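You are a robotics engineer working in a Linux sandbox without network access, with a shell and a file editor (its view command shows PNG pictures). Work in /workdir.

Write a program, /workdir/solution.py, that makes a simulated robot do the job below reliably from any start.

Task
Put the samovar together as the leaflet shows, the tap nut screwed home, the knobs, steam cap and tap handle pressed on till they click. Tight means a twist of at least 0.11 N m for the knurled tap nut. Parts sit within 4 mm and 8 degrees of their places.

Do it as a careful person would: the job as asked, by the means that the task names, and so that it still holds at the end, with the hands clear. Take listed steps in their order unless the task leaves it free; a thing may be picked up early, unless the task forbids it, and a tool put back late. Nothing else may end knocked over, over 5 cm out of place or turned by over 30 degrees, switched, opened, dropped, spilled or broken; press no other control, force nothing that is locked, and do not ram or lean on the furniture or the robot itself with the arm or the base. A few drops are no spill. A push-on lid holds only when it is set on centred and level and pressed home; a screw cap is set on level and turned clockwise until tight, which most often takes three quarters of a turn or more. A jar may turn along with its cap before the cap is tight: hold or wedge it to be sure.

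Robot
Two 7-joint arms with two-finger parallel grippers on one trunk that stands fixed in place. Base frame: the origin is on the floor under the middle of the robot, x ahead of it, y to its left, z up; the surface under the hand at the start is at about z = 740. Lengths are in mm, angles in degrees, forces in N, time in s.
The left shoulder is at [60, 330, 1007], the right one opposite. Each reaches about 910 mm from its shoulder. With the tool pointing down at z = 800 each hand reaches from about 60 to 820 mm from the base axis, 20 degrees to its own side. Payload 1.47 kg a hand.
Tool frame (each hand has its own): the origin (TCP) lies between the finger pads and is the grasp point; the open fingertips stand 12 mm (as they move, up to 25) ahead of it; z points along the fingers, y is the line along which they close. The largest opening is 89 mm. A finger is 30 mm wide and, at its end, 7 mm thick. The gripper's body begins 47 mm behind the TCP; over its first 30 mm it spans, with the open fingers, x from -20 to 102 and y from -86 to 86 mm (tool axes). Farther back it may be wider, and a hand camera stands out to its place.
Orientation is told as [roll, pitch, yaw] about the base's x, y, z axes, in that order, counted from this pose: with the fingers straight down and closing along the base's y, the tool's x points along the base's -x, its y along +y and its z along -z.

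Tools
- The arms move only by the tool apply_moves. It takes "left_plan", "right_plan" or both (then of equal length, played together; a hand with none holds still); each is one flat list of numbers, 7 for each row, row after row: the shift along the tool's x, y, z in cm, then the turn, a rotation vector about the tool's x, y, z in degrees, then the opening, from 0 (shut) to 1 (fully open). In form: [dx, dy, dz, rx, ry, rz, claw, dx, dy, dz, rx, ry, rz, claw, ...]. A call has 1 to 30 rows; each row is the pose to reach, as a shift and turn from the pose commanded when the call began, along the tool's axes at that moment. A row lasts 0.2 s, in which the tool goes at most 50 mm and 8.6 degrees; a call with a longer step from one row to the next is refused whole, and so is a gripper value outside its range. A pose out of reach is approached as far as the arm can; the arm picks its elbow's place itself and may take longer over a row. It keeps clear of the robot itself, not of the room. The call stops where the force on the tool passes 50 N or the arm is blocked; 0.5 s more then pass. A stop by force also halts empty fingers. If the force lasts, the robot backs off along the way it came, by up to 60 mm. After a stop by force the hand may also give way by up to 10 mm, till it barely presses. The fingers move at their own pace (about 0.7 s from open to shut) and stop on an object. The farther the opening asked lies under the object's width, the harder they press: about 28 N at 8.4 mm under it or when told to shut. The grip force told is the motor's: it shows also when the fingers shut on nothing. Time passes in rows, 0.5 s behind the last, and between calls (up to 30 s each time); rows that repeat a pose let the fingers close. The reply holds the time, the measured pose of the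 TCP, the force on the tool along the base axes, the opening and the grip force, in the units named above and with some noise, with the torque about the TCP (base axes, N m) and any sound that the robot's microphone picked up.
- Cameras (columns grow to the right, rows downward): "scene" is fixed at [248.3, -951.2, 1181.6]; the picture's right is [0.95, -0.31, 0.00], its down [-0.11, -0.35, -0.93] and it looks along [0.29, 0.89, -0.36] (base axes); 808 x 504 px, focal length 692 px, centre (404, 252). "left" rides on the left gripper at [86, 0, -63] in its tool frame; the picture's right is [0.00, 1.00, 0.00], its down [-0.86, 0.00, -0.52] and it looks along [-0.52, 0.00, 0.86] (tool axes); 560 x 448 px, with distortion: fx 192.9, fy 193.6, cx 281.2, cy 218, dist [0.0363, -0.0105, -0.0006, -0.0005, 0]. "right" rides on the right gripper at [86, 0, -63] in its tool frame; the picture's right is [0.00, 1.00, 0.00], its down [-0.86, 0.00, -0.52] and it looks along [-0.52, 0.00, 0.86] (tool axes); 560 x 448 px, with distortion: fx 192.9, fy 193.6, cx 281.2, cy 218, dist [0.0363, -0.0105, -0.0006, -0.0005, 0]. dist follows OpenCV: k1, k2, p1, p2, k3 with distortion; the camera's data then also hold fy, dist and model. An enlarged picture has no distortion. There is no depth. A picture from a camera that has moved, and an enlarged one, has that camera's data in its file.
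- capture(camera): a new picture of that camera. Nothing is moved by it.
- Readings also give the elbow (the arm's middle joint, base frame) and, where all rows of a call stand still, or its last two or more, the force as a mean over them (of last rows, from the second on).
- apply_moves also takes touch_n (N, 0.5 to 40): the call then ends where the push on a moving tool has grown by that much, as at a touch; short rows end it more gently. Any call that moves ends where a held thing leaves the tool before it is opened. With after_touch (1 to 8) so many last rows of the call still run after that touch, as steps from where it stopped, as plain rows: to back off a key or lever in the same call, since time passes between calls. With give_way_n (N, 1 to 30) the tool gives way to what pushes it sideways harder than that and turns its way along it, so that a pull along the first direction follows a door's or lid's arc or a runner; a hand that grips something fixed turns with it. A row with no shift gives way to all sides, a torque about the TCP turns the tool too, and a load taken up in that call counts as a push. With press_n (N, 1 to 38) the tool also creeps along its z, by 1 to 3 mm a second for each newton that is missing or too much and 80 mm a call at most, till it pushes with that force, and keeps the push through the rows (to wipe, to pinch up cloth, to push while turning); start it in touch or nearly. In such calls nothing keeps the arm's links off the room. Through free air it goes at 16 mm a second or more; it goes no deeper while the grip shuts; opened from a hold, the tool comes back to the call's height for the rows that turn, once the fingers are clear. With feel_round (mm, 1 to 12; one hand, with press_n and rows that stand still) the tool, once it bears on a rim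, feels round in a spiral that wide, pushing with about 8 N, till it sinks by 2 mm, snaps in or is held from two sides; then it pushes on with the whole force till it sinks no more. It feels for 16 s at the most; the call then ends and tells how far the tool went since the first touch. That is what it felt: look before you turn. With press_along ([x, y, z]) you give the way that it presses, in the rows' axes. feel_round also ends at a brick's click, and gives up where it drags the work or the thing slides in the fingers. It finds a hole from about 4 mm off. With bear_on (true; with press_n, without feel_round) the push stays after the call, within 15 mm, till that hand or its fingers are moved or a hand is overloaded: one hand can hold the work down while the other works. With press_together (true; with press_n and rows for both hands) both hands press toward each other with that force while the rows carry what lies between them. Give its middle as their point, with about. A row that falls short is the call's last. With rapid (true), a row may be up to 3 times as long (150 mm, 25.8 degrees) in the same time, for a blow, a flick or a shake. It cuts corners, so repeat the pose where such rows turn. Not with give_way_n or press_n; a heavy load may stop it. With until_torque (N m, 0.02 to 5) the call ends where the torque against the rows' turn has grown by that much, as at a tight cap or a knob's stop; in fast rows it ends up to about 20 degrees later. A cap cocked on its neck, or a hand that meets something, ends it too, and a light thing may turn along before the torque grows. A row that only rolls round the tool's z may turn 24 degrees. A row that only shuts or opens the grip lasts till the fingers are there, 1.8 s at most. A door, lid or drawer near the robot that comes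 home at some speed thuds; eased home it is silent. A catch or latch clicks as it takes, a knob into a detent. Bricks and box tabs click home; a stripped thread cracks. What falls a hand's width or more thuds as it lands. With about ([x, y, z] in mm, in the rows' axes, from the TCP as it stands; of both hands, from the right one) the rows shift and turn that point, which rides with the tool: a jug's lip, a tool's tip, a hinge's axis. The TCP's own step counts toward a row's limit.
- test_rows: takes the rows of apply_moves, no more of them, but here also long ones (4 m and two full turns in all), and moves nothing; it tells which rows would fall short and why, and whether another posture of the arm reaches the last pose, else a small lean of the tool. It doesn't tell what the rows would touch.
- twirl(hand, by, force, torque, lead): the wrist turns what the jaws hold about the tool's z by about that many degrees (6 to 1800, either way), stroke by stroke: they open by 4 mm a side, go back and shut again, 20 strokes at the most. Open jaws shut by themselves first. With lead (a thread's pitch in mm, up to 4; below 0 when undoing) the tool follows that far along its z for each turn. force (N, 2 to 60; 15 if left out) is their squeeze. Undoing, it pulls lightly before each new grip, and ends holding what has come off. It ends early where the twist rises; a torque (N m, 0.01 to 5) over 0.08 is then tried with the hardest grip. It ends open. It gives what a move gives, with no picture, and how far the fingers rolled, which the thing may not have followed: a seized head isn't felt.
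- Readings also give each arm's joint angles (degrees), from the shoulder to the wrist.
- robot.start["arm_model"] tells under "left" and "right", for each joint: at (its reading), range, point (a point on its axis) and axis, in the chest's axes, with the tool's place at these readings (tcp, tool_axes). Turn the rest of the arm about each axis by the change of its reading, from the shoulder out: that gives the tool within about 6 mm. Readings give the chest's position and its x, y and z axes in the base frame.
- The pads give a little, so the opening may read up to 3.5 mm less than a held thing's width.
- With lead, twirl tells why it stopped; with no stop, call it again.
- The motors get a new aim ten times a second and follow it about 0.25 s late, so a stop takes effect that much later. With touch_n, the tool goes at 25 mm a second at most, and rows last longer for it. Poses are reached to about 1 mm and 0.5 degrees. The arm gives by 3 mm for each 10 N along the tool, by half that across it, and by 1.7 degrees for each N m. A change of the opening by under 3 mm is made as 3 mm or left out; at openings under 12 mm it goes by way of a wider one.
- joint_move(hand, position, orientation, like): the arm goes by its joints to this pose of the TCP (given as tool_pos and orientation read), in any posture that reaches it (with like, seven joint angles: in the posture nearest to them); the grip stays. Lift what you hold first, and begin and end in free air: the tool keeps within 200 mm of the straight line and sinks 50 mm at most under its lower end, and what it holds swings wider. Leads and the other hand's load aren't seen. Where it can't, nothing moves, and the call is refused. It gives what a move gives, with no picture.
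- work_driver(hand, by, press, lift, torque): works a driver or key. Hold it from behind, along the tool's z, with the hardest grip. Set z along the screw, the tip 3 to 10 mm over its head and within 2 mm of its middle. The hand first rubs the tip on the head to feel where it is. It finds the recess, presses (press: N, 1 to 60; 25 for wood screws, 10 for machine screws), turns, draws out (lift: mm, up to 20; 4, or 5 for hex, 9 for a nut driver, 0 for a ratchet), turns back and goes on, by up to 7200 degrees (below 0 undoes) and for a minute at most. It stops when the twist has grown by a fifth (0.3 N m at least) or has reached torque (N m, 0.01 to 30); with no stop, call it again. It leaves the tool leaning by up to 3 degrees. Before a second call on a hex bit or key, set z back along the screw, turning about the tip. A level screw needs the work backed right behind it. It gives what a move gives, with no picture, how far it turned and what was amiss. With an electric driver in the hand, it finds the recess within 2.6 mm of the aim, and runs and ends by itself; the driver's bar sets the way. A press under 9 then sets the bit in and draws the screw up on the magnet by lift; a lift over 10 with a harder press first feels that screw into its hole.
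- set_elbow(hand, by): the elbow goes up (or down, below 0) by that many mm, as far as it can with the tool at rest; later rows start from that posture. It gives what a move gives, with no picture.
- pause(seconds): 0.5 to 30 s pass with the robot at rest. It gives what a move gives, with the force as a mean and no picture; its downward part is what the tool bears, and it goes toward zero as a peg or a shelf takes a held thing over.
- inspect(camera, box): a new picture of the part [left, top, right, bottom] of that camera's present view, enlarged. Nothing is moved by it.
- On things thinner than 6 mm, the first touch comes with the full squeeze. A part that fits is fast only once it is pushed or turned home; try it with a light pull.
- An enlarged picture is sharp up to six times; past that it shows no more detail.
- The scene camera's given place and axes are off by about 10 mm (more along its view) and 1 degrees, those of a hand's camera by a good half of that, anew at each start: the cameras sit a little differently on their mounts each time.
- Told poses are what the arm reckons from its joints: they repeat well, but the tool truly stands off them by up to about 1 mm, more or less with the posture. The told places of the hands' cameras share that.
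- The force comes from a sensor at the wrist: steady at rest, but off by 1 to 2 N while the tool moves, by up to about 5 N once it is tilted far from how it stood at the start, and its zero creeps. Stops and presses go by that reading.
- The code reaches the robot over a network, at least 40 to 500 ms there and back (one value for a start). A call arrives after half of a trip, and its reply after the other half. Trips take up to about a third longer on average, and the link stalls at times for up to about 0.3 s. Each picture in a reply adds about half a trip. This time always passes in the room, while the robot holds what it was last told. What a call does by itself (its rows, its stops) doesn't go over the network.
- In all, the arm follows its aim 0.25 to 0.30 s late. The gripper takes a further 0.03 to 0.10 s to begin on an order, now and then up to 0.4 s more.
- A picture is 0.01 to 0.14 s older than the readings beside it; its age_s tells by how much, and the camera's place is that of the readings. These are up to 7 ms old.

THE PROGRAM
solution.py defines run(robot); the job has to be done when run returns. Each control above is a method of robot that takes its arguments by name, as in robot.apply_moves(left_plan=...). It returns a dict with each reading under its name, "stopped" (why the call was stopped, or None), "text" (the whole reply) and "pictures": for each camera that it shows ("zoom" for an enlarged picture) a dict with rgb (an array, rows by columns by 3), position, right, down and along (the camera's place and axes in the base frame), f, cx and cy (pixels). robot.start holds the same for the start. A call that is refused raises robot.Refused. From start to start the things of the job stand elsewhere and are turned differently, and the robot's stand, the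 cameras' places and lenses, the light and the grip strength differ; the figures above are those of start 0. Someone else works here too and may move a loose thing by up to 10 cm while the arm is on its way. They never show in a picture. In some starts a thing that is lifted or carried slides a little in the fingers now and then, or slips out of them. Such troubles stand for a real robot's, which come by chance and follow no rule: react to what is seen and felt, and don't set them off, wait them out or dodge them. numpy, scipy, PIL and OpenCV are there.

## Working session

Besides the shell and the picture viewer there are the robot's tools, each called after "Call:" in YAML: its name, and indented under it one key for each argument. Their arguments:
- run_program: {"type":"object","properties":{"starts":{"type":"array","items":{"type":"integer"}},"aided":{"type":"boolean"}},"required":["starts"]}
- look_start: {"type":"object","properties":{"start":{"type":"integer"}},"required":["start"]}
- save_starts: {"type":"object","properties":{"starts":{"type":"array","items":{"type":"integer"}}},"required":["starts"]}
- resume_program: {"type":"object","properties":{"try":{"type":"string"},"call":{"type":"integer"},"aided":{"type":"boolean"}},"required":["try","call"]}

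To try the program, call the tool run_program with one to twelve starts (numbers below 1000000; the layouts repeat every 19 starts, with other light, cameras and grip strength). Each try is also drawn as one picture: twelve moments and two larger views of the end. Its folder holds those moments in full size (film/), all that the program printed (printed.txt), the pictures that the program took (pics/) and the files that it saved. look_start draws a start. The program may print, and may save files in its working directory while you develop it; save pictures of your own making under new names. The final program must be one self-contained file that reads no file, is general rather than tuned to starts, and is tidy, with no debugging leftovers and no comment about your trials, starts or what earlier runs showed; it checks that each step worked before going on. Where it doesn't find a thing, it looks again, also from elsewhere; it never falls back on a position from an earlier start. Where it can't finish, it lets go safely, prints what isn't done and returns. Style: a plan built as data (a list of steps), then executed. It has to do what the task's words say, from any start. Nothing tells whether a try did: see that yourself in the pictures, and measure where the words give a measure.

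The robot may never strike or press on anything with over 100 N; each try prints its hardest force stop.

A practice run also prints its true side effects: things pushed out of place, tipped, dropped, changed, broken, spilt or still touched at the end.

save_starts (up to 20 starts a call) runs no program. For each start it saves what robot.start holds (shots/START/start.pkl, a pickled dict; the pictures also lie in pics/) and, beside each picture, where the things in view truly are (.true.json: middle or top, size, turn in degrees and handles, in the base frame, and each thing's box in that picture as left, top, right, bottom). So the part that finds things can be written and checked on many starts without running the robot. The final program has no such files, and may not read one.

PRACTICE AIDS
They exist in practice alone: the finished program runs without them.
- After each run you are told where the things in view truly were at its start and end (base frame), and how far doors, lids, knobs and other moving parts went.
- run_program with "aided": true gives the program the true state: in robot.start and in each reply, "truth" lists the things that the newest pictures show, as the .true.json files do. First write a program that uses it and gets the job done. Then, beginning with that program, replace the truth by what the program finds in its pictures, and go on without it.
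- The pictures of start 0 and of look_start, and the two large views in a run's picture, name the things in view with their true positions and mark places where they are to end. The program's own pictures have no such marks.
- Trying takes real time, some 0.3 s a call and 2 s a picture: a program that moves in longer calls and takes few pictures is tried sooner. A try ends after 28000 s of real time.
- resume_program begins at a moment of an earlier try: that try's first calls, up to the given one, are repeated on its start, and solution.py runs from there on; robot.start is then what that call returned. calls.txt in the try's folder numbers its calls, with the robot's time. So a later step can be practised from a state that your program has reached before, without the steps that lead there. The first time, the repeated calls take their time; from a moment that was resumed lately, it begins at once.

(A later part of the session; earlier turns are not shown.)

```bash
cd /workdir; cat src/e_hand.py src/f_plan.py
```

```text
# ---------------------------------------------------------------- the hands

FINGERS_DOWN = np.diag([-1.0, 1.0, -1.0])
ROW_MM, ROW_DEGREES, MOST_ROWS = 42.0, 8.2, 26
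WRIST_BACK, WRIST_OFFSET, WRIST_LIMIT = 247.0, 76.0, 165.0
ARM_SPAN, ARMS_APART = (165.0, 636.0), 185.0
ELBOW_UP = [0, -35, 0, 120, 0, 90, 0]


class Trouble(Exception):
    """Something did not go as planned."""


class Hand:
    def __init__(self, robot, side):
        self.robot, self.side = robot, side
        self.sign = 1 if side == "left" else -1
        self.reply = robot.start
        self.chest = np.array(robot.start["chest position"], float)
        self.shoulder, self.other_shoulder = (self.chest + robot.start["arm_model"][arm]["point"][0]
                                              for arm in ("left", "right")[::self.sign])
        self.lens = robot.start["pictures"][side]
        self.mount = Mount(inverse(self.tool) @ told_camera(self.lens), np.ones(3))
        self.opening = FULL_OPENING
        self.held = self.hold = self.gap = self.source = None
        self.clicks = 0
        self.cramped, self.shunned = False, []

    def reading(self, name):
        return np.array(self.reply[f"{self.side}_{name}"], float)

    @property
    def tool(self):
        roll, pitch, yaw = self.reading("orientation")
        return pose(self.reading("tool_pos"), turn(EZ, yaw) @ turn(EY, pitch) @ turn(EX, roll) @ FINGERS_DOWN)

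    @property
    def width(self):
        return float(self.reading("gripper_width"))

    @property
    def force(self):
        return self.reading("contact_force")

    @property
    def caught(self):
        """Whether more pulls on the hand than any part weighs."""
        return np.linalg.norm(self.force) > 8.5

    def twist(self, point):
        """The torque on the tool about the upright through that point."""
        return (self.reading("wrist_torque") + np.cross(self.tool[:3, 3] - point, self.force) / 1000)[2]

    def outward(self, tool):
        away = tool[:3, 3] - self.shoulder
        return unit(away - tool[:3, 2] * (away @ tool[:3, 2]))

    def wrist_angle(self, tool):
        """About where the last joint stands at that pose, counted about the tool's z."""
        return -heading(self.outward(tool) @ tool[:3, :3])

    def wrist(self, tool):
        return tool[:3, 3] - WRIST_BACK * tool[:3, 2] - WRIST_OFFSET * self.outward(tool)

    def strain(self, tool):
        """0 for a pose that the arm takes with ease, rising to infinity out of its reach."""
        arm, angle = self.wrist(tool) - self.shoulder, abs(self.wrist_angle(tool))
        span = np.linalg.norm(arm)
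        apart = np.linalg.norm((carry(tool, -WRIST_BACK * EZ) - [self.other_shoulder, self.chest])[:, :2], axis=1).min()
        room = min(min(span, 2 * np.linalg.norm(arm[:2])) - ARM_SPAN[0], 2 * (apart - ARMS_APART))
        if room < 0 or span > ARM_SPAN[1] or angle > WRIST_LIMIT:
            return np.inf
        straight = 40 - angle_between(tool[:3, 2], tool[:3, 3] - self.shoulder)
        missed = sum(np.abs(np.delete(difference(tool, aim), 2)).max() < 35 for aim in self.shunned)
        return (max(0, span - ARM_SPAN[1] + 25) / 10 + max(0, 55 - room) / 10
                + max(0, angle - 135) / 20 + max(0, straight) / 3 + 10 * missed)

    def least_height(self, tool):
        """How high the tool has to pass that place, for the wrist to keep away from the shoulder."""
        arm = self.wrist(tool) - self.shoulder
        square = (ARM_SPAN[0] + 35) ** 2 - arm[:2] @ arm[:2]
        return tool[2, 3] - arm[2] + np.sqrt(square) if square > 0 else TABLE_Z

    def note(self, reply):
        self.reply = reply
        self.clicks += any(line.startswith("heard") and ("snap" in line or "click" in line)
                           for line in reply["text"].splitlines())
        self.follow_load()
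        return reply["stopped"]

    def follow_load(self):
        if self.held:
            self.held.frame = self.tool @ self.hold
            if self.width < min(self.gap / 2, 5.0):
                lost, self.held = self.held, None
                lost.astray = True
                raise Trouble(f"the {lost.name} slipped out of the fingers")

    def rows(self, tools):
        back = inverse(self.tool)
        return [float(value) for tool in tools for value in (
            *(back @ tool)[:3, 3] / 10, *rotvec((back @ tool)[:3, :3]), self.opening / FULL_OPENING)]

    def play(self, tools, **options):
        return self.note(self.robot.apply_moves(**{f"{self.side}_plan": self.rows(tools)}, **options))

    def move(self, *waypoints, rest=2, pace=1.0, **options):
        """Go through the waypoints in straight lines; tells why the move was stopped, if it was."""
        tools, last = [], self.tool
        for waypoint in waypoints:
            step = difference(waypoint, last)
            count = int(max(np.linalg.norm(step[:3]) / ROW_MM, np.linalg.norm(step[3:]) / ROW_DEGREES) / pace) + 1
            tools += [nudged(last, step * (k + 1) / count) for k in range(count)]
            last = waypoint
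        while tools:
            turned = [np.linalg.norm(difference(tool, self.tool)[3:]) > 165 for tool in tools[:MOST_ROWS]]
            count = turned.index(True) if any(turned) else len(turned)
            batch, tools = tools[:count], tools[count:]
            stopped = self.play(batch + batch[-1:] * (0 if tools else rest), **options)
            if stopped:
                return stopped
            if tools:
                tools.insert(0, batch[-1])
        return None

    def go(self, *waypoints, near=3.0, **options):
        """A move through free air, which has to end that near to its aim.  A light touch counts if felt twice."""
        for again, way in enumerate((waypoints, waypoints[-1:])):
            stopped = self.move(*way, **options)
            if stopped and (again or "touch_n" not in options):
                self.shunned.append(waypoints[-1])
                raise Trouble(f"the {self.side} hand was {stopped}")
            if np.abs(difference(self.tool, way[-1])).max() < near:
                return
        self.cramped = True
        self.shunned.append(waypoints[-1])
        raise Trouble(f"the {self.side} hand fell short of its aim")

    @property
    def wound_up(self):
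        return self.cramped or abs(self.reading("joint angles")[0]) > 120

    def unwind(self):
        """Lift the hand high, if need be away from the trunk, and take the arm to an easy posture by its joints."""
        rest, self.cramped = self.shoulder + [290, self.sign * 130, 110], False
        for way in (EZ, EZ + self.sign * EY, EZ + EX, EZ):
            self.move(shifted(self.tool, (rest[2] - self.tool[2, 3]) * way), pace=0.4)
        if self.tool[2, 3] > rest[2] - 50:
            self.note(self.robot.joint_move(hand=self.side, position=rest.tolist(), like=ELBOW_UP,
                                            orientation=[0, 0, heading(self.shoulder - rest)]))

    def creep(self, height, force):
        """Go slowly up, or down if the height is negative, till the hand or its load meets that force."""
        return self.move(shifted(self.tool, height * EZ), touch_n=force, pace=0.1, rest=0)

    def rise(self, height):
        self.move(shifted(self.tool, height * EZ), pace=0.4, rest=1)

    def open_to(self, opening):
        self.opening = float(np.clip(opening, 0, FULL_OPENING))
        self.play([self.tool])

    def way_to(self, goal):
        """Poses from here to the goal, with the wrist turning the way that its range allows."""
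        start = self.tool
        joint = -self.sign * self.reading("joint angles")[6]
        now = joint + wrapped(self.wrist_angle(start) - joint)
        lean = rotvec(swing(start[:3, 2], goal[:3, 2]))
        roll = heading(goal[:3, 0] @ turn(lean, 1.0) @ start[:3, :3])
        roll += 360 * round((self.wrist_angle(goal) - now - roll) / 360)
        shift = goal[:3, 3] - start[:3, 3]
        count = int(max(np.linalg.norm(shift[:2]) / 30, np.hypot(roll, np.linalg.norm(lean)) / (ROW_DEGREES - 0.2))) + 1
        return [pose(start[:3, 3] + s * shift, turn(lean, s) @ start[:3, :3] @ turn(EZ, s * roll))
                for s in np.linspace(0, 1, count + 1)]

    def picture(self, box):
        return self.robot.inspect(camera=self.side, box=[int(round(v)) for v in box])["pictures"]["zoom"]

    def look_round(self):
        """The camera's whole view ahead of the fingers, twice enlarged."""
        boxes = [(x, y, x + 288, y + 230) for x, y in product((0, 272), (0, 120))]
        return View(stitched([self.picture(box) for box in boxes]), self.mount, self.width)

    def look_at(self, points, margin=8.0):
        """An enlarged view that holds the points."""
        seen = local(self.tool @ self.mount.told @ self.mount.error, points)
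        seen[:, 2] = np.maximum(seen[:, 2], 30)
        size = np.array(self.lens["rgb"].shape[1::-1])
        pixels = np.clip([self.lens["cx"], self.lens["cy"]] + self.lens["f"] * seen[:, :2] / seen[:, 2:], 0, size)
        extent = np.ptp(pixels, axis=0) + 2 * margin * self.lens["f"] / seen[:, 2].mean()
        half = size / 2 * np.clip((extent / size).max(), 1 / 6, 1)
        middle = np.clip((pixels.min(0) + pixels.max(0)) / 2, half, size - half)
        return View(self.picture([*(middle - half), *(middle + half)]), self.mount, self.width)

    def viewpoint(self, point, distance, wrist, pitch=10.0, aside=0.0):
        """The pose from which the camera looks down on a point, with the wrist about at that angle."""
        rotation = turn(EZ, heading(point - self.shoulder) + 180 - wrist) @ turn(EY, pitch) @ FINGERS_DOWN
        eye = point - rotation @ (distance * unit(np.array([-0.35, 0, 1])) + aside * EY)
        best, inward = pose(eye - rotation @ self.mount.told[:3, 3], rotation), unit((self.shoulder - point) * [1, 1, 0])
        pull = min(range(-200, 400, 20), key=lambda pull: self.strain(shifted(best, pull * inward)) + abs(pull) / 25)
        return shifted(best, pull * inward)


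# ---------------------------------------------------------------- the plan

ROUND = 15


@dataclass(frozen=True)
class Hold:
    """How a kind of part is gripped: across `width`, between the heights `low` and `high` on it.

    It looks the same after a turn by `symmetry`, and leans by `lies` when it rests on its tray.
    `lying` lists the ways to take it then, each as a cost, the pads' place along its axis, their least
    shift aside from it, the width between them and their turn from the axis.
    """
    width: float
    low: float
    high: float
    symmetry: int = ROUND
    lies: float = 0.0
    lying: tuple = ()


HOLDS = {
    "drip bowl": Hold(58, 18, 27, lying=((0, 16, 0, 57, 0),)),
    "tap cone": Hold(10, 26, 46),
    "tap nut": Hold(27, 1.5, 12),
    "tap handle": Hold(5.7, 20, 34, symmetry=180, lies=103,
                       lying=((0, 27, 0, 31.5, 0), (2, 19, 0, 31.5, 0), (2, 35, 0, 31.5, 0), (3, -5, 0, 17, 0))),
    "grip": Hold(18, 31, 31, lies=90, lying=((0, 31, 0, 18, 0), (2, 19, 0, 18, 0), (2, 43, 0, 18, 0))),
    "fire tube": Hold(42, 115, 140, lying=((0, 127, 0, 42, 0), (0.1, 70, 0, 42, 0), (1, 13, 0, 42, 0))),
    "basket": Hold(12.8, 63.5, 74, lying=((0, 69, 0, 12.8, 0), (0, 28, 0, 35, 0))),
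    "lid": Hold(52, 17, 30, symmetry=360),
    "steam cap": Hold(17, 1.5, 10, lying=((0, 7, 0, 17, 0), (0, 3, 0, 17, 0))),
    "knob": Hold(20, 5, 20, lying=((0, 15, 0, 20, 0), (0, 12, 0, 20, 0))),
    "crown": Hold(76, 20, 42, lying=((0, 31, 0, 74.5, 0), (0, 6, 0, 50, 0))),
    "teapot": Hold(54, 59, 70, symmetry=360, lying=((0, 70, 0, 54, 0), (0, 74, 0, 54, 0))),
    "strainer": Hold(53, 37, 45, lying=((0, 41, 0, 53, 0), (0, 18, 0, 42.5, 0))),
    "teapot lid": Hold(16.5, 15.5, 29, lying=((0, 7, 0, 52, 0),)),
}


@dataclass(frozen=True, eq=False)
class Step:
    """One part put in its place.

    seat is the part's place in the frame of the thing that it goes `on`.  The part comes down from
    `hover` mm above its seat, after a level move from `slide` if something hangs over the seat.
    A part that hides its seat is held `aside` for the look.  It comes to rest `loose` mm above its
    seat, and has gone in once it is within `slack` mm of that.  `then` names the work that follows.
    """
    part: str
    on: str
    seat: np.ndarray
    hover: float
    then: tuple = ()
    loose: float = 0.0
    slide: tuple = (0, 0, 0)
    aside: float = 0.0
    slack: float = 3.0


ALONG_Y = turn(EX, -90)
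PLAN = [
    Step("drip bowl", "body", pose(RING_AT + 5.8 * EZ), 7.5, slide=(0, -24, 0), slack=4),
    Step("tap cone", "body", pose(TAP_AT + 66 * EZ), 34),
    Step("tap nut", "tap cone", pose(14 * EZ), 47, then=("screw",), loose=6, slack=2),
    Step("tap handle", "tap cone", pose(35 * EZ), 25, then=("click",), loose=1.5),
    Step("grip", "body", pose((-FORK_X, -31, FORK_Z), ALONG_Y), 22, slack=5),
    Step("grip", "body", pose((FORK_X, -31, FORK_Z), ALONG_Y), 22, slack=5),
    Step("fire tube", "body", pose(52 * EZ), 20),
    Step("basket", "fire tube", pose(78 * EZ), 76),
    Step("lid", "body", pose(144 * EZ), 70, aside=95),
    Step("steam cap", "lid", pose((0, VENT_Y, BOSS_Z)), 21, then=("click",), loose=1),
    Step("knob", "lid", pose((-PIN_X, 0, BOSS_Z)), 21, then=("click",), loose=1),
    Step("knob", "lid", pose((PIN_X, 0, BOSS_Z)), 21, then=("click", "straighten"), loose=1),
    Step("crown", "fire tube", pose(128 * EZ), 40),
    Step("teapot", "crown", pose(32 * EZ), 20, aside=70),
    Step("strainer", "teapot", pose(34 * EZ), 50),
    Step("teapot lid", "strainer", pose(38 * EZ), 26),
]
```

```bash
cd /workdir; cat src/g_bench.py
```

```text
# ---------------------------------------------------------------- the bench: what is where

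FAINT, GLIMPSED, FOUND, CONFIRMED, PLAIN, CERTAIN = 0.18, 0.33, 0.42, 0.5, 0.7, 0.8
LARGE_PARTS = ("lid", "teapot", "fire tube", "crown")
SURVEY = ((130, 0, 340, 90), (50, 25, 320, -110), (-40, 20, 320, 110), (-125, 12, 320, -110))
WOOD = np.array([195.0, 152.0, 113.0])
LEAFLET_SLOPE, LEAFLET_DEPTH = 1.9, 140.0


class Bench:
    """What the robot knows of the table, and how its hands get about over it."""

    def __init__(self, robot):
        self.hands = [Hand(robot, "left"), Hand(robot, "right")]
        names = sorted(["body"] + [step.part for step in PLAN], key=lambda name: -SHAPES[name].radius)
        self.things = [Thing(name, SHAPES[name], seated=name == "body") for name in names]
        self.body = self.things[0]
        self.fittings = Thing("fittings", FITTINGS)
        self.trays = []
        self.fixtures = [rod(hand.shoulder - 280 * EZ, hand.shoulder + 60 * EZ, 75, PALE).skin(15.0)[0]
                         for hand in self.hands]
        self.bumps, self.doubtful = [], []
        self.parked = set()

    def known(self, *but):
        return [thing for thing in (*self.things, self.fittings)
                if thing.frame is not None and not thing.astray and thing not in but]

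    def seated(self, name):
        return next(thing for thing in self.things if thing.seated and thing.name == name)

    def forget_mishaps(self):
        self.bumps, self.doubtful = [], []
        for hand in self.hands:
            hand.shunned.clear()

    def stack(self, base):
        """A seated thing, and all that sits on it."""
        names = {step.part for step in PLAN if step.on == base.name}
        return [base] + [above for thing in self.things if thing.seated and thing.name in names
                         for above in self.stack(thing)]

    def move_stack(self, base, motion):
        for thing in self.stack(base):
            thing.frame = motion @ thing.frame

    def floor(self, points):
        return TABLE_Z + TRAY_FLOOR * np.any([beyond_tray(tray, points) < 0 for tray in self.trays], axis=0)

    def under(self, thing):
        return np.r_[thing.centre[:2], self.floor(thing.centre)]

    def ground(self, thing):
        """Put a loose thing that was seen about at the height of the tray or table right on it."""
        lies, axis = HOLDS[thing.name].lies if thing.name in HOLDS else 0.0, thing.frame[:3, 2]
        if thing.lean < 2.5:
            thing.frame = turned(thing.frame, thing.centre, swing(axis, EZ))
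        elif abs(thing.lean - lies) < 2.5:
            thing.frame = pose(thing.centre, turn(EZ, heading(axis) + 90) @ turn(EX, lies)) @ pose(-thing.shape.centre)
        height = (thing.cloud[:, 2] - self.floor(thing.centre)).min()
        if -3.5 < height < (5.0 if self.with_room(thing, [thing.frame]) else 2.0 * (round(thing.lean) in (0, lies))):
            thing.frame = shifted(thing.frame, -height * EZ)

    def perched(self, thing):
        """Whether an upright thing stands on another one, or leans on it."""
        return thing.lean < 45 and (thing.lean > 6 or thing.cloud[:, 2].min() > self.floor(thing.centre) + 1)

    def cloud(self, *but):
        return np.vstack(self.fixtures + self.bumps + self.doubtful + [thing.cloud for thing in self.known(*but)])

    def free_spots(self, thing, near):
        """Places with room for the thing to stand, on the trays or on the table between them; best first."""
        spots = np.vstack([carry(tray, grid(110, 22)) for tray in (*self.trays, np.mean(self.trays, axis=0))])
        spots[:, 2] = self.floor(spots)
        room = KDTree(self.cloud(thing)[:, :2]).query(spots[:, :2])[0]
        need, wish = (max(38.0, np.linalg.norm(outline[:, :2], axis=1).max() + 10)
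                      for outline in (thing.shape.cloud, thing.cloud - thing.centre))
        chosen = []
        for k in np.argsort(np.linalg.norm((spots - near)[:, :2], axis=1) / 8 - np.minimum(room, wish + 15)):
            if room[k] > need and all(np.linalg.norm(spots[k] - spot) > 60 for spot in chosen):
                chosen.append(spots[k])
        return chosen

    def with_room(self, thing, frames):
        """Those of the poses in which the thing, seen from above, is clear of all else."""
        cloud, middle = self.cloud(thing)[:, :2], thing.at(frames[0]).centre[:2]
        around = KDTree(cloud[np.linalg.norm(cloud - middle, axis=1) < thing.shape.radius + 10])
        return [frame for frame in frames if around.query(thing.at(frame).cloud[:, :2])[0].min() > 6]

    def nearest_hand(self, point):
        return min(self.hands, key=lambda hand: np.linalg.norm(hand.shoulder - point) + 60 * (hand in self.parked))

    def travel(self, hand, goal, margin=10.0, opening=FULL_OPENING):
        """Take the hand to the goal, once the other hand is out of the way."""
        for other in self.hands:
            if other is not hand:
                self.park(other)
        if hand.wound_up and not hand.held:
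            self.unwind(hand)
        self.parked.discard(hand)
        self.cross(hand, goal, margin, opening)

    def cross(self, hand, goal, margin, opening=FULL_OPENING):
        """Go up, over all that stands or may have been put near the way, and feel the way down.

        Empty fingers go to the opening on the way.
        """
        if hand.caught:
            raise Trouble(f"the {hand.side} hand is caught")
        widths = [hand.width] if hand.held else np.linspace(hand.width, opening, 3)
        boxes, cloud = np.vstack([hand_boxes(width) for width in widths]), self.cloud(hand.held)
        load = (carry(hand.hold, hand.held.shape.cloud) if hand.held
                else np.vstack([corners for width in widths for corners in hand_boxes(width)[:2]]))
        boxes = np.vstack([boxes, [[load.min(0), load.max(0)]]])
        tops = [(thing.centre, 170, thing.cloud[:, 2].max()) for thing in self.known(hand.held) if not thing.seated]
        if self.body in self.known() and np.linalg.norm((goal - hand.tool)[:2, 3]) > 130:
            tops.append((self.body.centre, 250, self.body.cloud[:, 2].max()))
        way, heights = hand.way_to(goal), []
        for tool in way:
            top = max([TABLE_Z + TRAY_RIM_Z] + [z for at, near, z in tops if np.linalg.norm((at - tool[:3, 3])[:2]) < near])
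            lift = needed_lift(tool, boxes, cloud, margin, top + margin - lowest(tool, boxes))
            heights.append(max(tool[2, 3] + lift, hand.least_height(tool)))
        heights = np.max([heights, [*heights[1:], goal[2, 3]], [way[0][2, 3], *heights[:-1]]], axis=0)
        if not hand.held:
            heights = np.maximum(heights, [tool[2, 3] for tool in way])
        heights = np.minimum(np.maximum.accumulate(heights), np.maximum.accumulate(heights[::-1])[::-1])
        raised = [shifted(tool, (height - tool[2, 3]) * EZ) for tool, height in zip(way, heights)]
        if heights[0] > way[0][2, 3] + 1:
            hand.go(raised[0], near=40.0, rest=0)
        if not hand.held:
            hand.opening = opening
        hand.go(*raised[1:], near=40.0 if heights[-1] > goal[2, 3] + 1 else margin - 7)
        if heights[-1] > goal[2, 3] + 1:
            hand.go(goal, near=margin - 7, touch_n=8.0)

    def park(self, hand):
        if hand not in self.parked:
            wrist = np.clip(hand.wrist_angle(hand.tool), -120, 120)
            rotation = turn(EZ, hand.sign * 30 + 180 - wrist) @ FINGERS_DOWN
            self.cross(hand, pose(hand.shoulder + [270, hand.sign * 155, 70], rotation), 25.0)
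            self.parked.add(hand)

    def unwind(self, hand):
        with suppress(Trouble):
            self.park(hand)
        with suppress(hand.robot.Refused):
            hand.unwind()

    def visit(self, hand, point, *how):
        """Take the camera to a viewpoint of that point, or as near over it as there is room."""
        tool = hand.viewpoint(point, *how)
        lift = needed_lift(tool, hand_boxes(FULL_OPENING), self.cloud(hand.held), 24.0, 0.0)
        self.travel(hand, shifted(tool, lift * EZ), 24.0)

    def round_trip(self, hand, point, distance):
        """Visit three viewpoints round the point, yielding at each."""
        for wrist in np.array([110, 0, -110]) * (1 if hand.wrist_angle(hand.tool) > 0 else -1):
            self.visit(hand, point, distance, wrist)
            yield

    def find_tray(self, hand):
        for ahead, aside in ((390, -30), (500, -30), (300, 60)):
            near = np.r_[hand.shoulder[:2] + [ahead, hand.sign * aside], TABLE_Z]
            self.visit(hand, near, 420, hand.sign * 135)
            view = View(hand.picture((0, 0, 560, 448)), hand.mount, hand.width)
            table = view.colours(near + grid(280, 10) + [90, -50 * hand.sign, 0])
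            wood = table[np.argsort(table[:, 2] / table[:, 0])][len(table) // 8:len(table) // 2]
            hand.mount.balance = WOOD / np.median(wood, axis=0)
            middle, _ = tray_region(view, near)
            if middle is not None:
                return np.r_[middle, TABLE_Z]
        raise Trouble(f"no tray is to be seen on the {hand.side}")

    def survey(self, hand):
        """Look at this hand's tray from all round; find its camera's true place, and the things."""
        middle, views = self.find_tray(hand), []
        for wrist, pitch, distance, aside in SURVEY:
            self.visit(hand, middle, distance, hand.sign * wrist, pitch, hand.sign * aside)
            views.append(hand.look_round())
        tray = fit_tray(views, middle[:2])
        if tray is None:
            raise Trouble(f"the tray on the {hand.side} could not be measured")
        self.trays.append(tray)
        ground = carry(tray, grid(200, 4))
        beyond = beyond_tray(tray, ground)
        self.fixtures.append(ground[np.abs(beyond + 3) < 3] + TRAY_RIM_Z * EZ)
        hand.mount.balance = WOOD / np.median(np.vstack([view.colours(ground[beyond > 10]) for view in views]), axis=0)
        if hand.sign < 0:
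            self.fittings.frame = tray @ pose(FITTINGS_AT)
            self.find_leaflet(tray, views)
        parts = [thing for thing in self.things[1:] if (thing.name in LARGE_PARTS) == (hand.sign > 0)]
        standing = [thing for thing in parts
                    if not HOLDS[thing.name].lies and self.locate(thing, views, tray[:3, 3], 240)]
        for thing in standing:
            thing.frame[2, 3] = self.floor(thing.centre)
        fit(standing, views, [3, 3, 0.1, 0.1, 0.1, 3], self.known(), reaches=(2.5, 1.5, 1, 1), mount=hand.mount)
        for thing in parts:
            if thing in standing or self.locate(thing, views, tray[:3, 3], 240):
                self.ground(thing)

    def find_leaflet(self, tray, views):
        """Keep clear of the leaflet, which leans away from the pale edge beyond the tray."""
        ground = carry(tray, grid(360, 6) + [525, 0, 0])
        seen = np.array([view.sees(ground, ()) for view in views])
        pale = np.array([view.colour_distance(ground, PALE) == 0 for view in views])
        paper = ((pale | ~seen).all(0) & seen.any(0)).reshape(121, 121).astype(np.uint8)
        count, patches, sizes, _ = cv2.connectedComponentsWithStats(paper)
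        for k in range(1, count):
            rows, columns = np.nonzero(patches == k)
            if sizes[k, cv2.CC_STAT_AREA] > 60 and np.abs(columns[rows < 50] - 60).min(initial=60) < 25:
                depth = 6.0 * np.maximum.accumulate(patches == k).cumsum(0).ravel()
                self.fixtures.append((ground + np.outer(depth, LEAFLET_SLOPE * EZ))[(depth > 0) & (depth < LEAFLET_DEPTH)])

    def locate(self, thing, views, middle, half, least=FOUND):
        """Search the views for the thing, resting its usual way; tells whether it is found."""
        tilts = [turn(EX, HOLDS[thing.name].lies if thing.name in HOLDS else 0)]
        others = [other for other in self.known(thing) if not (thing.seated and other.seated)]
        found = search(thing, views, tilts, middle, half, self.floor, others)
        if found and found[0][0] > least:
            thing.frame, thing.astray = found[0][1], False
            return True
        return False

    def samovar(self):
        return as_one(*self.stack(self.body))

    def see_seated(self, base, views, play):
        """Bring the samovar's place up to date by a thing of it, and that thing's turn; tells whether it is seen."""
        group = self.stack(base) if base.name == "lid" else [base]
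        seen, spread = as_one(*group), [2.0, 2.0, 0.01, 0.01, 0.01, 0.01 + play / 4]
        if settle(seen, views, spread, self.known(*group), half=4.0, turns=yaws(play, 1)) < GLIMPSED:
            return False
        self.move_stack(self.body, pose((seen.frame - base.frame)[:3, 3]))
        self.move_stack(base, seen.frame @ inverse(base.frame))
        return True

    def see_samovar(self, views, least=GLIMPSED):
        """Bring the samovar's place up to date; tells whether the views show it about where it was."""
        samovar, spread = self.samovar(), [2, 2, 0.01, 0.01, 0.01, 1]
        loose = [thing for thing in self.known() if not thing.seated]
        if samovar.frame is None or settle(samovar, views, spread, loose, half=6.0, turns=yaws(4, 1)) < least:
            return False
        self.move_stack(self.body, samovar.frame @ inverse(self.body.frame))
        return True

    def locate_samovar(self, views, middle):
        """Search the views for the samovar round a point; tells whether it is found, and which side its tap is on."""
        samovar = self.samovar()
        if not self.locate(samovar, views, middle, 160):
            return False
        tap = Shape(*[lathe for lathe in samovar.shape.lathes if lathe.drawn and lathe.frame[1, 3] < -60])
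        sides = [(likeness(Thing("tap", tap, frame), views, [samovar.at(frame)]) or 0.0, frame)
                 for frame in (samovar.frame, samovar.frame @ pose(rotation=turn(EZ, 180)))]
        score, samovar.frame = max(sides, key=lambda side: side[0])
        if score < GLIMPSED:
            return False
        self.ground(samovar)
        self.body.frame = samovar.frame if self.body.frame is None else self.body.frame
        self.move_stack(self.body, samovar.frame @ inverse(self.body.frame))
        return True

    def find_body(self):
        """Find the samovar between the trays, and measure it and its lid's turn in views that hold all of it."""
        between = np.mean([tray[:3, 3] for tray in self.trays], axis=0) + 60 * EX
        middle = between if self.body.frame is None else self.body.frame[:3, 3]
        hand, views = self.nearest_hand(middle), []
        for _ in self.round_trip(hand, middle + self.samovar().shape.centre, 330):
            views.append(hand.look_round())
            if len(views) > 1 and (self.see_samovar(views, CONFIRMED) or self.locate_samovar(views, middle)):
                for lid in (thing for thing in self.stack(self.body) if thing.name == "lid"):
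                    self.see_seated(lid, views, 40)
                return
        raise Trouble("the samovar's body is not to be seen")

    def readings(self, thing, views):
        """Likenesses and poses of the thing in close views: as it is thought to be, propped up, or toppled."""
        others = self.known(thing)
        turns = [np.eye(3)] + [turn(axis, angle) for axis in (EX, EY, EZ) for angle in (-14, -7, 7, 14)]
        for lift in (0, 4, 8, 13):
            seen = thing.at(shifted(thing.frame, lift * EZ))
            for _ in range(2):
                score = settle(seen, views, ANY_WAY, others, half=5.0, turns=turns)
                if seen.cloud[:, 2].min() > TABLE_Z + 40 or exposed(seen, views, others):
                    yield score, seen.frame
        for tilt in resting_ways(thing.shape):
            yield from search(thing, views, [tilt], thing.centre, 20, self.floor, others)

    def study(self, thing, hand):
        """Look at the thing closely from three sides; tells whether it is there."""
        views = [hand.look_at(thing.cloud, 14.0)
                 for _ in self.round_trip(hand, thing.centre, 140 + thing.shape.radius)]
        score, frame = 0.0, None
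        for rival in self.readings(thing, views):
            score, frame = max((score, frame), rival, key=lambda reading: reading[0])
            if score > CERTAIN:
                break
        others = self.known(thing)
        if score < CONFIRMED or score < CERTAIN and shows_through(thing.at(frame), views, others) > FOUND:
            return False
        flipped = thing.at(frame @ thing.shape.end_for_end)
        thing.frame = flipped.frame if (likeness(flipped, views, others) or 0) > score + 0.03 else frame
        if HOLDS[thing.name].symmetry == 360:
            settle(thing, views, ANY_WAY, others, half=0.7, turns=yaws(180, 1.5, thing.frame[:3, 2]))
        thing.astray, self.doubtful = False, []
        self.ground(thing)
        return True

    def review(self, views, lost):
        """Note where a lost thing has pushed others to; gives all things that the views don't speak against."""
        missing = [lost]
        for thing in self.known(lost, self.fittings):
            if not thing.seated and (likeness(thing, views, self.known(lost)) or 1.0) < GLIMPSED:
                if self.locate(thing, views, thing.centre, 80, PLAIN):
                    self.ground(thing)
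                else:
                    missing.append(thing)
        return self.known(*missing)

    def on_table(self, point):
        """Whether the point lies between the table's edge and the leaflet."""
        fixtures = np.vstack(self.fixtures)
        leaflet = KDTree(fixtures[fixtures[:, 2] > TABLE_Z + TRAY_RIM_Z + 1, :2])
        return point[0] > self.trays[0][0, 3] - 250 and leaflet.query(point[:2])[0] > 5

    def sightings(self, thing, middle, half):
        """Look round a place from three sides: the likenesses and poses of what may be the thing."""
        middle = np.r_[middle[:2], TABLE_Z]
        hand = self.nearest_hand(middle)
        views = [hand.look_round() for _ in self.round_trip(hand, middle, half + 120)]
        others = self.review(views, thing)
        usual, *rare = sorted(resting_ways(thing.shape),
                              key=lambda tilt: abs(angle_between(tilt[2], EZ) - HOLDS[thing.name].lies))
        for tilts in ([usual], rare):
            for score, frame in search(thing, views, tilts, middle, half, self.floor, others)[:3]:
                if score > GLIMPSED and self.on_table(thing.at(frame).centre):
                    yield score, frame

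    def confirm(self, thing, frame):
        """Whether a close look shows the thing about at that pose."""
        thing.frame, thing.astray = frame, False
        thing.astray = not self.study(thing, self.nearest_hand(thing.centre))
        return not thing.astray

    def search_round(self, thing, *places):
        """Search the places in turn, leaving doubtful sightings till last; tells whether the thing is found."""
        doubtful = []
        for middle, half in places:
            for score, frame in self.sightings(thing, middle, half):
                if score < PLAIN:
                    doubtful.append((score, frame))
                elif self.confirm(thing, frame):
                    return True
        return any(self.confirm(thing, frame) for _, frame in sorted(doubtful, key=lambda seen: -seen[0])[:4])

    def look_for(self, thing):
        """Search for a thing that is not where it was: near there first, then over the trays and between."""
        places = [(tray[:3, 3], 240) for tray in self.trays[::1 if thing.name in LARGE_PARTS else -1]]
        places.insert(1, ((places[0][0] + places[1][0]) / 2, 240))
        if thing.frame is not None:
            places.insert(0, (thing.centre, 160))
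        if not self.search_round(thing, *places):
            thing.frame, thing.astray = None, False
            raise Trouble(f"the {thing.name} is not to be seen")
```

```bash
cd /workdir; cat src/i_job.py
```

```text
# ---------------------------------------------------------------- doing the steps

ATTEMPTS = 12
PLACED_MM, PLACED_DEGREES, STRAIGHT_DEGREES = 3.4, 6.5, 2.8
PECKS = (0.7, 1.6, 2.8)
THREAD_PITCH, STROKE, MOST_STROKES, TIGHT = 2.0, 100, 22, 0.16
CLICK_FORCE, SMALL_PART_N, LARGE_PART_N = 42.0, 2.0, 4.0


class Assembly:
    def __init__(self, robot):
        self.bench = Bench(robot)
        self.troubles = (Trouble, robot.Refused)

    def persist(self, action, *arguments):
        """Do the action; after a trouble, get clear and begin it anew."""
        for attempt in range(ATTEMPTS):
            try:
                if attempt:
                    self.get_clear()
                return action(*arguments)
            except self.troubles as trouble:
                reason = str(trouble)
                print(f"Trouble: {reason}")
        raise Trouble(reason)

    def get_clear(self):
        """Lift the working hand, put by what it holds, and see whether the samovar has moved."""
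        bench = self.bench
        for hand in bench.hands:
            start = hand.tool
            if hand not in bench.parked and (hand.creep(20.0, 6.0) or hand.caught):
                hand.move(start, touch_n=8.0, pace=0.1, rest=0)
                if hand.held:
                    hand.held.astray, hand.held = True, None
                hand.open_to(hand.width + 15)
                hand.play([hand.tool] * 6, give_way_n=3.0)
                hand.creep(60.0, 6.0)
            if hand.cramped:
                bench.unwind(hand)
            if hand.held:
                self.put_by(hand)
        if bench.body in bench.known():
            bench.find_body()

    def prepare(self):
        bench = self.bench
        for hand in bench.hands:
            self.persist(bench.survey, hand)
        self.persist(bench.find_body)
        for thing in bench.things:
            if thing.frame is None:
                with suppress(Trouble):
                    bench.look_for(thing)

    def do(self, step):
        thing = self.persist(self.place, step)
        self.bench.forget_mishaps()
        for work in step.then:
            self.persist(getattr(self, work), step, thing)

    def withdraw(self):
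        for hand in self.bench.hands:
            with suppress(Trouble):
                if hand.held:
                    self.persist(self.put_by, hand)
                self.persist(self.bench.park, hand)

    # -------- where a part belongs

    def seat_of(self, step):
        return self.bench.seated(step.on).frame @ step.seat

    def aim(self, step, thing, height):
        """The pose at that height over the seat that is nearest to how the part is turned now."""
        goal = max(seatings(thing, self.seat_of(step)), key=lambda frame: (frame * thing.frame)[:3, :3].sum())
        return shifted(like(thing, goal), height * EZ)

    def headroom(self, step, thing):
        """How high over its seat the part has to come in, to be clear of the body's rim as well."""
        bottom = thing.at(self.seat_of(step)).cloud[:, 2].min()
        return max(step.hover, self.bench.body.cloud[:, 2].max() + 10 - bottom)

    def proud(self, step, thing):
        """How far the part stands above where it should come to rest."""
        return (thing.centre - thing.at(self.aim(step, thing, step.loose)).centre)[2]

    def sits(self, step, thing):
        goal = thing.at(self.aim(step, thing, step.loose))
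        return (np.linalg.norm(thing.centre - goal.centre) < PLACED_MM
                and np.linalg.norm(difference(thing.frame, goal.frame)[3:]) < PLACED_DEGREES)

    # -------- from the tray to the seat

    def place(self, step):
        thing = self.part_for(step)
        if not self.sits(step, thing):
            transfer = self.way_for(step, thing)
            hand = transfer.hand
            self.pick(transfer)
            self.bring(step, hand, transfer.goal)
            self.set_in(step, hand)
            if not hand.clicks and self.proud(step, thing) < -1.5 and not hand.creep(-7.0, 2.0):
                raise Trouble(f"no seat is felt under the {thing.name}")
            self.let_go(hand)
            if not hand.clicks:
                self.check(step, thing, hand)
        thing.frame, thing.seated, thing.astray = self.seat_of(step), True, False
        return thing

    def part_for(self, step):
        """A loose part of the step's kind; one that was lost over its seat may have dropped into it."""
        bench, seat = self.bench, self.seat_of(step)
        loose = [thing for thing in bench.things if thing.name == step.part and not thing.seated]
        for thing in loose:
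            if thing.astray and np.linalg.norm((thing.frame - seat)[:2, 3]) < 40:
                self.study_seat(step, thing, bench.nearest_hand(thing.centre))
            if thing not in bench.known():
                bench.look_for(thing)
        return min(loose, key=lambda thing: np.linalg.norm(thing.centre - seat[:3, 3]))

    def study_seat(self, step, thing, hand):
        """Whether the part is seen in or by its seat; what seems to be sunk into the seat is the bare seat."""
        thing.frame = seat = self.aim(step, thing, step.loose)
        seen = self.bench.study(thing, hand)
        sunk = self.proud(step, thing) < -3 and np.linalg.norm((thing.frame - seat)[:2, 3]) < PLACED_MM
        thing.astray = sunk or not seen
        self.bench.doubtful = [thing.at(seat).cloud] if thing.astray else []
        return not thing.astray

    def way_for(self, step, thing):
        """A way to take the part to its seat; first it is stood up, or things are rearranged, if need be."""
        bench, seat, headroom = self.bench, self.seat_of(step), self.headroom(step, thing)
        if lies_wrong(thing, seat) and not bench.confirm(thing, thing.frame):
            bench.look_for(thing)
        transfer = bench.perched(thing) and plan_aside(bench, thing, bench.free_spots(thing, thing.centre)[:4])
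        if transfer:
            self.pick(transfer)
            self.put_down(transfer.hand, transfer.goal)
        for _ in range(6):
            transfer = plan_advance(bench, thing, seat, headroom)
            if transfer is None or transfer.cost > AWKWARD:
                transfer = plan_detour(bench, thing, seat, headroom, transfer) or plan_clearing(bench, thing)
            if transfer is None:
                break
            if transfer.thing is thing and self.sits(step, thing.at(shifted(transfer.goal, step.loose * EZ))):
                return transfer
            self.pick(transfer)
            self.put_down(transfer.hand, transfer.goal)
        bench.forget_mishaps()
        thing.astray = True
        raise Trouble(f"no hand can take the {thing.name} to its place")

    def pick(self, transfer):
        """Look at the thing once more from just over it, take it, and feel that it alone comes up."""
        bench, hand, thing = self.bench, transfer.hand, transfer.thing
        thing.frame, tool = like(thing.at(transfer.source), thing.frame), transfer.source @ transfer.grasp
        clear = thing.cloud[:, 2].max() + 14 - lowest(tool, hand_boxes(transfer.opening))
        bench.travel(hand, shifted(tool, clear * EZ), 15.0, transfer.opening)
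        seen, doubt = thing.at(thing.frame), 3.0 if tool[2, 2] < -0.9 else 0.7
        spread = [doubt, doubt, 0.05, 0.1, 0.1, 3.0] if thing.lean < 2.5 else [doubt, doubt, 0.3, 1.0, 1.0, 3.0]
        if settle(seen, [hand.look_at(thing.cloud, 14.0)], spread, bench.known(thing), half=2 * doubt) < FOUND:
            thing.astray = True
            raise Trouble(f"the {thing.name} is no longer where it was")
        tool = like(thing, seen.frame) @ inverse(thing.frame) @ tool
        thing.frame = like(thing, seen.frame)
        hand.move(shifted(tool, (clear - 8) * EZ), tool, touch_n=8.0, rest=1)
        if hand.tool[2, 3] > tool[2, 3] + 3:
            bench.bumps.append(carry(hand.tool, [(0, side * (hand.width / 2 + 5), tip_ahead(hand.width))
                                                 for side in (-1, 1)]))
            thing.astray = True
            raise Trouble(f"something is in the fingers' way at the {thing.name}")
        empty = hand.force[2]
        hand.open_to(0)
        hold = inverse(hand.tool) @ thing.frame
        seen = thing.at(hand.tool @ shifted(hold, -carry(hold, thing.shape.centre)[1] * EY))
        view = hand.look_at(seen.cloud)
        least = FAINT if abs(hand.width - transfer.width + 0.5) < 1.5 else GLIMPSED
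        taken = (max(0.6 * transfer.width, transfer.width - 4.5) < hand.width < transfer.width + 2.5
                 and settle(seen, [view], spread, bench.known(thing), half=doubt) > least)
        if taken:
            hand.rise(15)
        if not taken or empty - hand.force[2] > (LARGE_PART_N if thing.name in LARGE_PARTS else SMALL_PART_N):
            hand.move(view.tool, pace=0.1)
            hand.open_to(transfer.opening)
            hand.shunned.append(tool)
            thing.astray = True
            raise Trouble(f"the fingers missed the {thing.name}, or took more than that")
        hand.held, hand.source, hand.gap = thing, thing.at(thing.frame), view.opening
        hand.hold = inverse(view.tool) @ like(thing, seen.frame)
        hand.follow_load()
        if hand.width < transfer.width - 3.5:
            raise Trouble(f"the fingers have a poor hold on the {thing.name}")

    def follow_slide(self, hand, view):
        """Take note if the view shows that the held part has slid or swung between the pads."""
        thing, others, across = hand.held, self.bench.known(hand.held), view.tool[:3, 1]
        down = unit(across * across[2] - EZ)
        pads = pose(carry(view.tool, (tip_ahead(hand.width) - 8) * EZ), np.c_[np.cross(across, down), across, down])
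        still, slid = thing.at(view.tool @ hand.hold), thing.at(view.tool @ hand.hold)
        fit([still], [view], [0.2] * 6, others, reaches=(0.7, 0.4))
        score = settle(slid, [view], [0.5, 0.1, 4.0, 0.2, 4.0, 0.5], others, half=9.0, axes=(down,),
                       turns=[turn(across, angle) for angle in (0, -4, 4, -8, 8, -12, 12)], pivot=pads)
        if (score > max(GLIMPSED, (likeness(still, [view], others) or 1.0) + 0.09)
                and np.linalg.norm(slid.cloud - still.cloud, axis=1).mean() > 1.0):
            hand.hold = inverse(view.tool) @ like(still, slid.frame)
        thing.frame = hand.tool @ hand.hold

    def see_base(self, step, view):
        """Bring the samovar's place up to date by the thing that the part goes on; tells whether it is seen."""
        return self.bench.see_seated(self.bench.seated(step.on), [view], {"body": 4, "lid": 10}.get(step.on, 0))

    def bring(self, step, hand, goal):
        """Carry the held part over the samovar, and once that is seen, down to where the camera sees the seat."""
        bench, thing, base = self.bench, hand.held, self.bench.seated(step.on)
        over = self.aim(step, thing.at(goal), step.hover) @ inverse(hand.hold)
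        side = min((-1, 1), key=lambda side: np.linalg.norm(over[:3, 3] + side * over[:3, 1] - hand.shoulder))
        over = shifted(inverse(base.frame) @ over @ pose(side * step.aside * EY), step.slide)
        depth = self.headroom(step, thing) - step.hover
        bench.travel(hand, shifted(base.frame @ over, depth * EZ))
        seen = depth > 0 and bench.see_samovar([hand.look_at(bench.body.cloud)])
        if seen:
            hand.go(base.frame @ over, touch_n=8.0)
        if seen or depth == 0:
            rim = carry(base.frame, base.shape.lathes[0].corners(20.0))
            seen |= self.see_base(step, hand.look_at(rim) if step.aside else self.look_ahead(step, hand))
        if not seen:
            raise Trouble(f"the place of the {thing.name} is not to be seen")

    def look_ahead(self, step, hand):
        """A view of the held part and of its seat."""
        thing = hand.held
        view = hand.look_at(np.vstack([thing.cloud, thing.at(self.aim(step, thing, 0)).cloud]),
                            40.0 if thing.name == "fire tube" else 8.0)
        self.follow_slide(hand, view)
        return view

    def line_up(self, step, hand):
        """Bring the held part over its seat, looking again after each move."""
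        thing = hand.held
        for _ in range(3):
            if np.abs(difference(self.aim(step, thing, step.hover), thing.frame)).max() < 3.0:
                return
            hand.go(self.aim(step, thing, step.hover) @ inverse(hand.hold), pace=0.4)
            view = self.look_ahead(step, hand)
            if not step.aside:
                self.see_base(step, view)

    def lower(self, step, hand, force, aside, hop=0.0):
        """Lower the held part gently, a little aside and after a hop; tells whether it got down to its seat."""
        thing = hand.held
        tools = [shifted(self.aim(step, thing, step.loose + height), aside) @ inverse(hand.hold)
                 for height in (self.proud(step, thing) + hop, -3.0)]
        hand.move(*[shifted(hand.tool, hop * EZ)] * (hop > 0), *tools, touch_n=force, pace=0.06, rest=0)
        return hand.clicks or self.proud(step, thing) < step.slack

    def set_in(self, step, hand):
        """Lower the held part into its seat; where it catches, try in wider and wider rings round it."""
        thing = hand.held
        for radius in PECKS:
            self.line_up(step, hand)
            if self.lower(step, hand, 3.0, 0.0) or self.lower(step, hand, 8.0, 0.0):
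                return
            self.look_ahead(step, hand)
            for angle in (0, 180, 60, 240, 120, 300):
                if self.lower(step, hand, 5.0, radius * turn(EZ, angle)[:, 0], hop=2.5):
                    return
        slide = self.bench.seated(step.on).frame[:3, :3] @ step.slide
        over = self.aim(step, thing, step.hover) @ inverse(hand.hold)
        hand.go(over, shifted(over, slide), pace=0.3)
        raise Trouble(f"the {thing.name} does not go into its place")

    def let_go(self, hand):
        hand.held = None
        hand.open_to(hand.width + 11)
        hand.rise(30)

    def check(self, step, thing, hand):
        """Look whether the part that was felt to rest in its seat is there; in doubt, from all sides."""
        bench, seat = self.bench, self.aim(step, thing, step.loose)
        thing.frame = seat
        view = hand.look_at(thing.cloud, 12.0)
        score = settle(thing, [view], [2, 2, 0.3, 1, 1, 3], bench.known(thing), half=3.0,
                       turns=yaws(10 * (HOLDS[thing.name].symmetry == 360), 1))
        if score > FOUND and self.sits(step, thing):
            return
        thing.frame = seat
        bench.find_body()
        seat = self.aim(step, thing, step.loose)
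        if not self.study_seat(step, thing, hand) and not bench.search_round(thing, (thing.centre, 200)):
            thing.frame = seat
        if not self.sits(step, thing):
            raise Trouble(f"the {thing.name} does not sit in its place")

    # -------- onto the tray

    def put_down(self, hand, goal):
        bench, thing = self.bench, hand.held
        try:
            bench.travel(hand, shifted(goal, 15 * EZ) @ inverse(hand.hold))
        except Trouble:
            bench.bumps.append(thing.at(goal).centre + grid(40, 10))
            raise
        self.follow_slide(hand, hand.look_at(thing.cloud))
        hand.creep(bench.floor(thing.centre) - thing.cloud[:, 2].min() - 4.0, 2.5)
        self.let_go(hand)
        if thing.lean < 15:
            thing.frame = restings(thing, np.r_[thing.frame[:2, 3], bench.floor(thing.centre)], 15)[0]
        if not bench.study(thing, hand):
            bench.look_for(thing)

    def put_by(self, hand):
        """Put what the hand holds down where and how it was found, or else near there."""
        bench, thing, source = self.bench, hand.held, hand.source
        spots = [bench.under(source)] * int(source.cloud[:, 2].min() < TABLE_Z + 10)
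        for spot in spots + bench.free_spots(thing, source.centre):
            goals = restings(source, spot, 45 * (source.lean < 45))
            goals = bench.with_room(thing, goals) or goals[:1]
            cost, goal = best_put(round_goal(bench, thing, goals[0]), hand, inverse(hand.hold), hand.width, goals,
                                  hand.wrist_angle(source.frame @ inverse(hand.hold)), 20.0)
            if cost < np.inf:
                self.put_down(hand, goal)
                return
        bench.forget_mishaps()
        raise Trouble(f"there is no room to put the {thing.name} down")

    # -------- fastening

    def click(self, step, thing):
        """Press on the part with the shut fingertips, harder and harder, till it is heard to click."""
        bench = self.bench
        if not any(hand.clicks for hand in bench.hands):
            hand, tool = plan_work(bench, thing, thing.shape.height, 0.0)
            bench.travel(hand, shifted(tool, 12 * EZ), opening=0.0)
            rest = hand.force
            if not hand.creep(-22.0, 3.0):
                raise Trouble(f"the {thing.name} is not under the fingertips")
            for _ in range(14):
                push = hand.force - rest
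                if hand.clicks or np.linalg.norm(push) > CLICK_FORCE:
                    break
                sink = np.clip((CLICK_FORCE + 2 - np.linalg.norm(push)) * 0.3, 1.0, 5.0)
                if hand.move(shifted(hand.tool, [*(0.15 * push[:2]), -sink]), pace=0.06):
                    break
            hand.rise(50)
        if not any(hand.clicks for hand in bench.hands):
            raise Trouble(f"the {thing.name} has not clicked")
        for hand in bench.hands:
            hand.clicks = 0

    def screw(self, step, thing):
        """Turn the nut clockwise, stroke by stroke, till the wrist feels that it is tight."""
        bench, width = self.bench, HOLDS[thing.name].width
        hand, tool = plan_work(bench, thing, HOLDS[thing.name].low, width + 10, STROKE)
        grasp = inverse(thing.frame) @ tool

        def at(angle, ahead=0.0):
            return thing.frame @ pose(max(step.loose - thing.sunk - ahead, 0.0) * EZ, turn(EZ, -angle)) @ grasp

        bench.travel(hand, at(0), opening=width + 10)
        for _ in range(MOST_STROKES):
            rest = hand.twist(thing.centre)
            hand.open_to(0)
            if abs(hand.width - width) > 3.0:
                hand.open_to(width + 10)
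                raise Trouble(f"the fingers missed the {thing.name}")
            hand.move(*[at(angle, 1.5) for angle in range(5, STROKE + 1, 5)], until_torque=0.09)
            angle = -difference(hand.tool, tool)[5]
            thing.sunk += THREAD_PITCH * angle / 360
            bench.move_stack(bench.body, pose((hand.tool - at(angle))[:3, 3] * [1, 1, 0]))
            tight = angle < STROKE - 4 or hand.twist(thing.centre) - rest > 0.06
            hand.open_to(width + 10)
            hand.go(*map(at, np.linspace(angle, 0, int(angle / 7.5) + 2)[1:]))
            if np.linalg.norm((hand.tool - at(0))[:2, 3]) > 1.2:
                hand.go(at(0))
            if tight and self.tighten(hand, [at(angle) for angle in range(4, 64, 4)], thing.centre):
                hand.rise(45)
                return
        raise Trouble(f"the {thing.name} does not get tight")

    def tighten(self, hand, tools, axis):
        """Turn on in small steps; tells whether the twist held at more than is asked for."""
        start, opening, rest, twists = hand.tool, hand.opening, hand.twist(axis), [0.0]
        hand.open_to(0)
        for tool in tools:
            hand.move(tool)
            twists.append(hand.twist(axis) - rest)
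            if min(twists[-2:]) > TIGHT or len(twists) > 3 and max(twists[-3:]) < 0.06:
                break
        hand.open_to(opening)
        if np.mean(twists[-2:]) > TIGHT or len(twists) > len(tools) and np.mean(twists[-8:]) > 0.12:
            return True
        hand.go(start)
        return False

    def straighten(self, step, _):
        """Turn the thing that the part went on back, if the work on it has turned it in its seat."""
        bench, base, hold = self.bench, self.bench.seated(step.on), HOLDS[step.on]
        its_step = next(earlier for earlier in PLAN if earlier.part == step.on)
        hand = next(hand for hand in bench.hands if hand not in bench.parked)
        for _ in range(3):
            bench.visit(hand, base.centre, 230, np.clip(hand.wrist_angle(hand.tool), -110, 110))
            if not self.see_base(step, hand.look_at(base.cloud)):
                break
            angle = difference(self.seat_of(its_step), base.frame)[5]
            if abs(angle) < STRAIGHT_DEGREES:
                return
            hand, tool = plan_work(bench, base, hold.low + 2, hold.width + 10)
            bench.travel(hand, tool, opening=hold.width + 10)
            hand.open_to(0)
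            motion = turned(pose(), base.centre, turn(EZ, angle))
            hand.move(motion @ hand.tool, pace=0.3)
            bench.move_stack(base, motion)
            hand.open_to(hold.width + 10)
            hand.rise(45)
        raise Trouble(f"the {base.name} is not seen to sit straight")


def run(robot):
    assembly, remaining = Assembly(robot), list(PLAN)
    try:
        assembly.prepare()
        while remaining:
            assembly.do(remaining[0])
            remaining.pop(0)
        print("The samovar is put together.")
    except Exception as trouble:
        print(f"Given up: {trouble}.  Not done: {', '.join(step.part for step in remaining)}.")
    assembly.withdraw()
```

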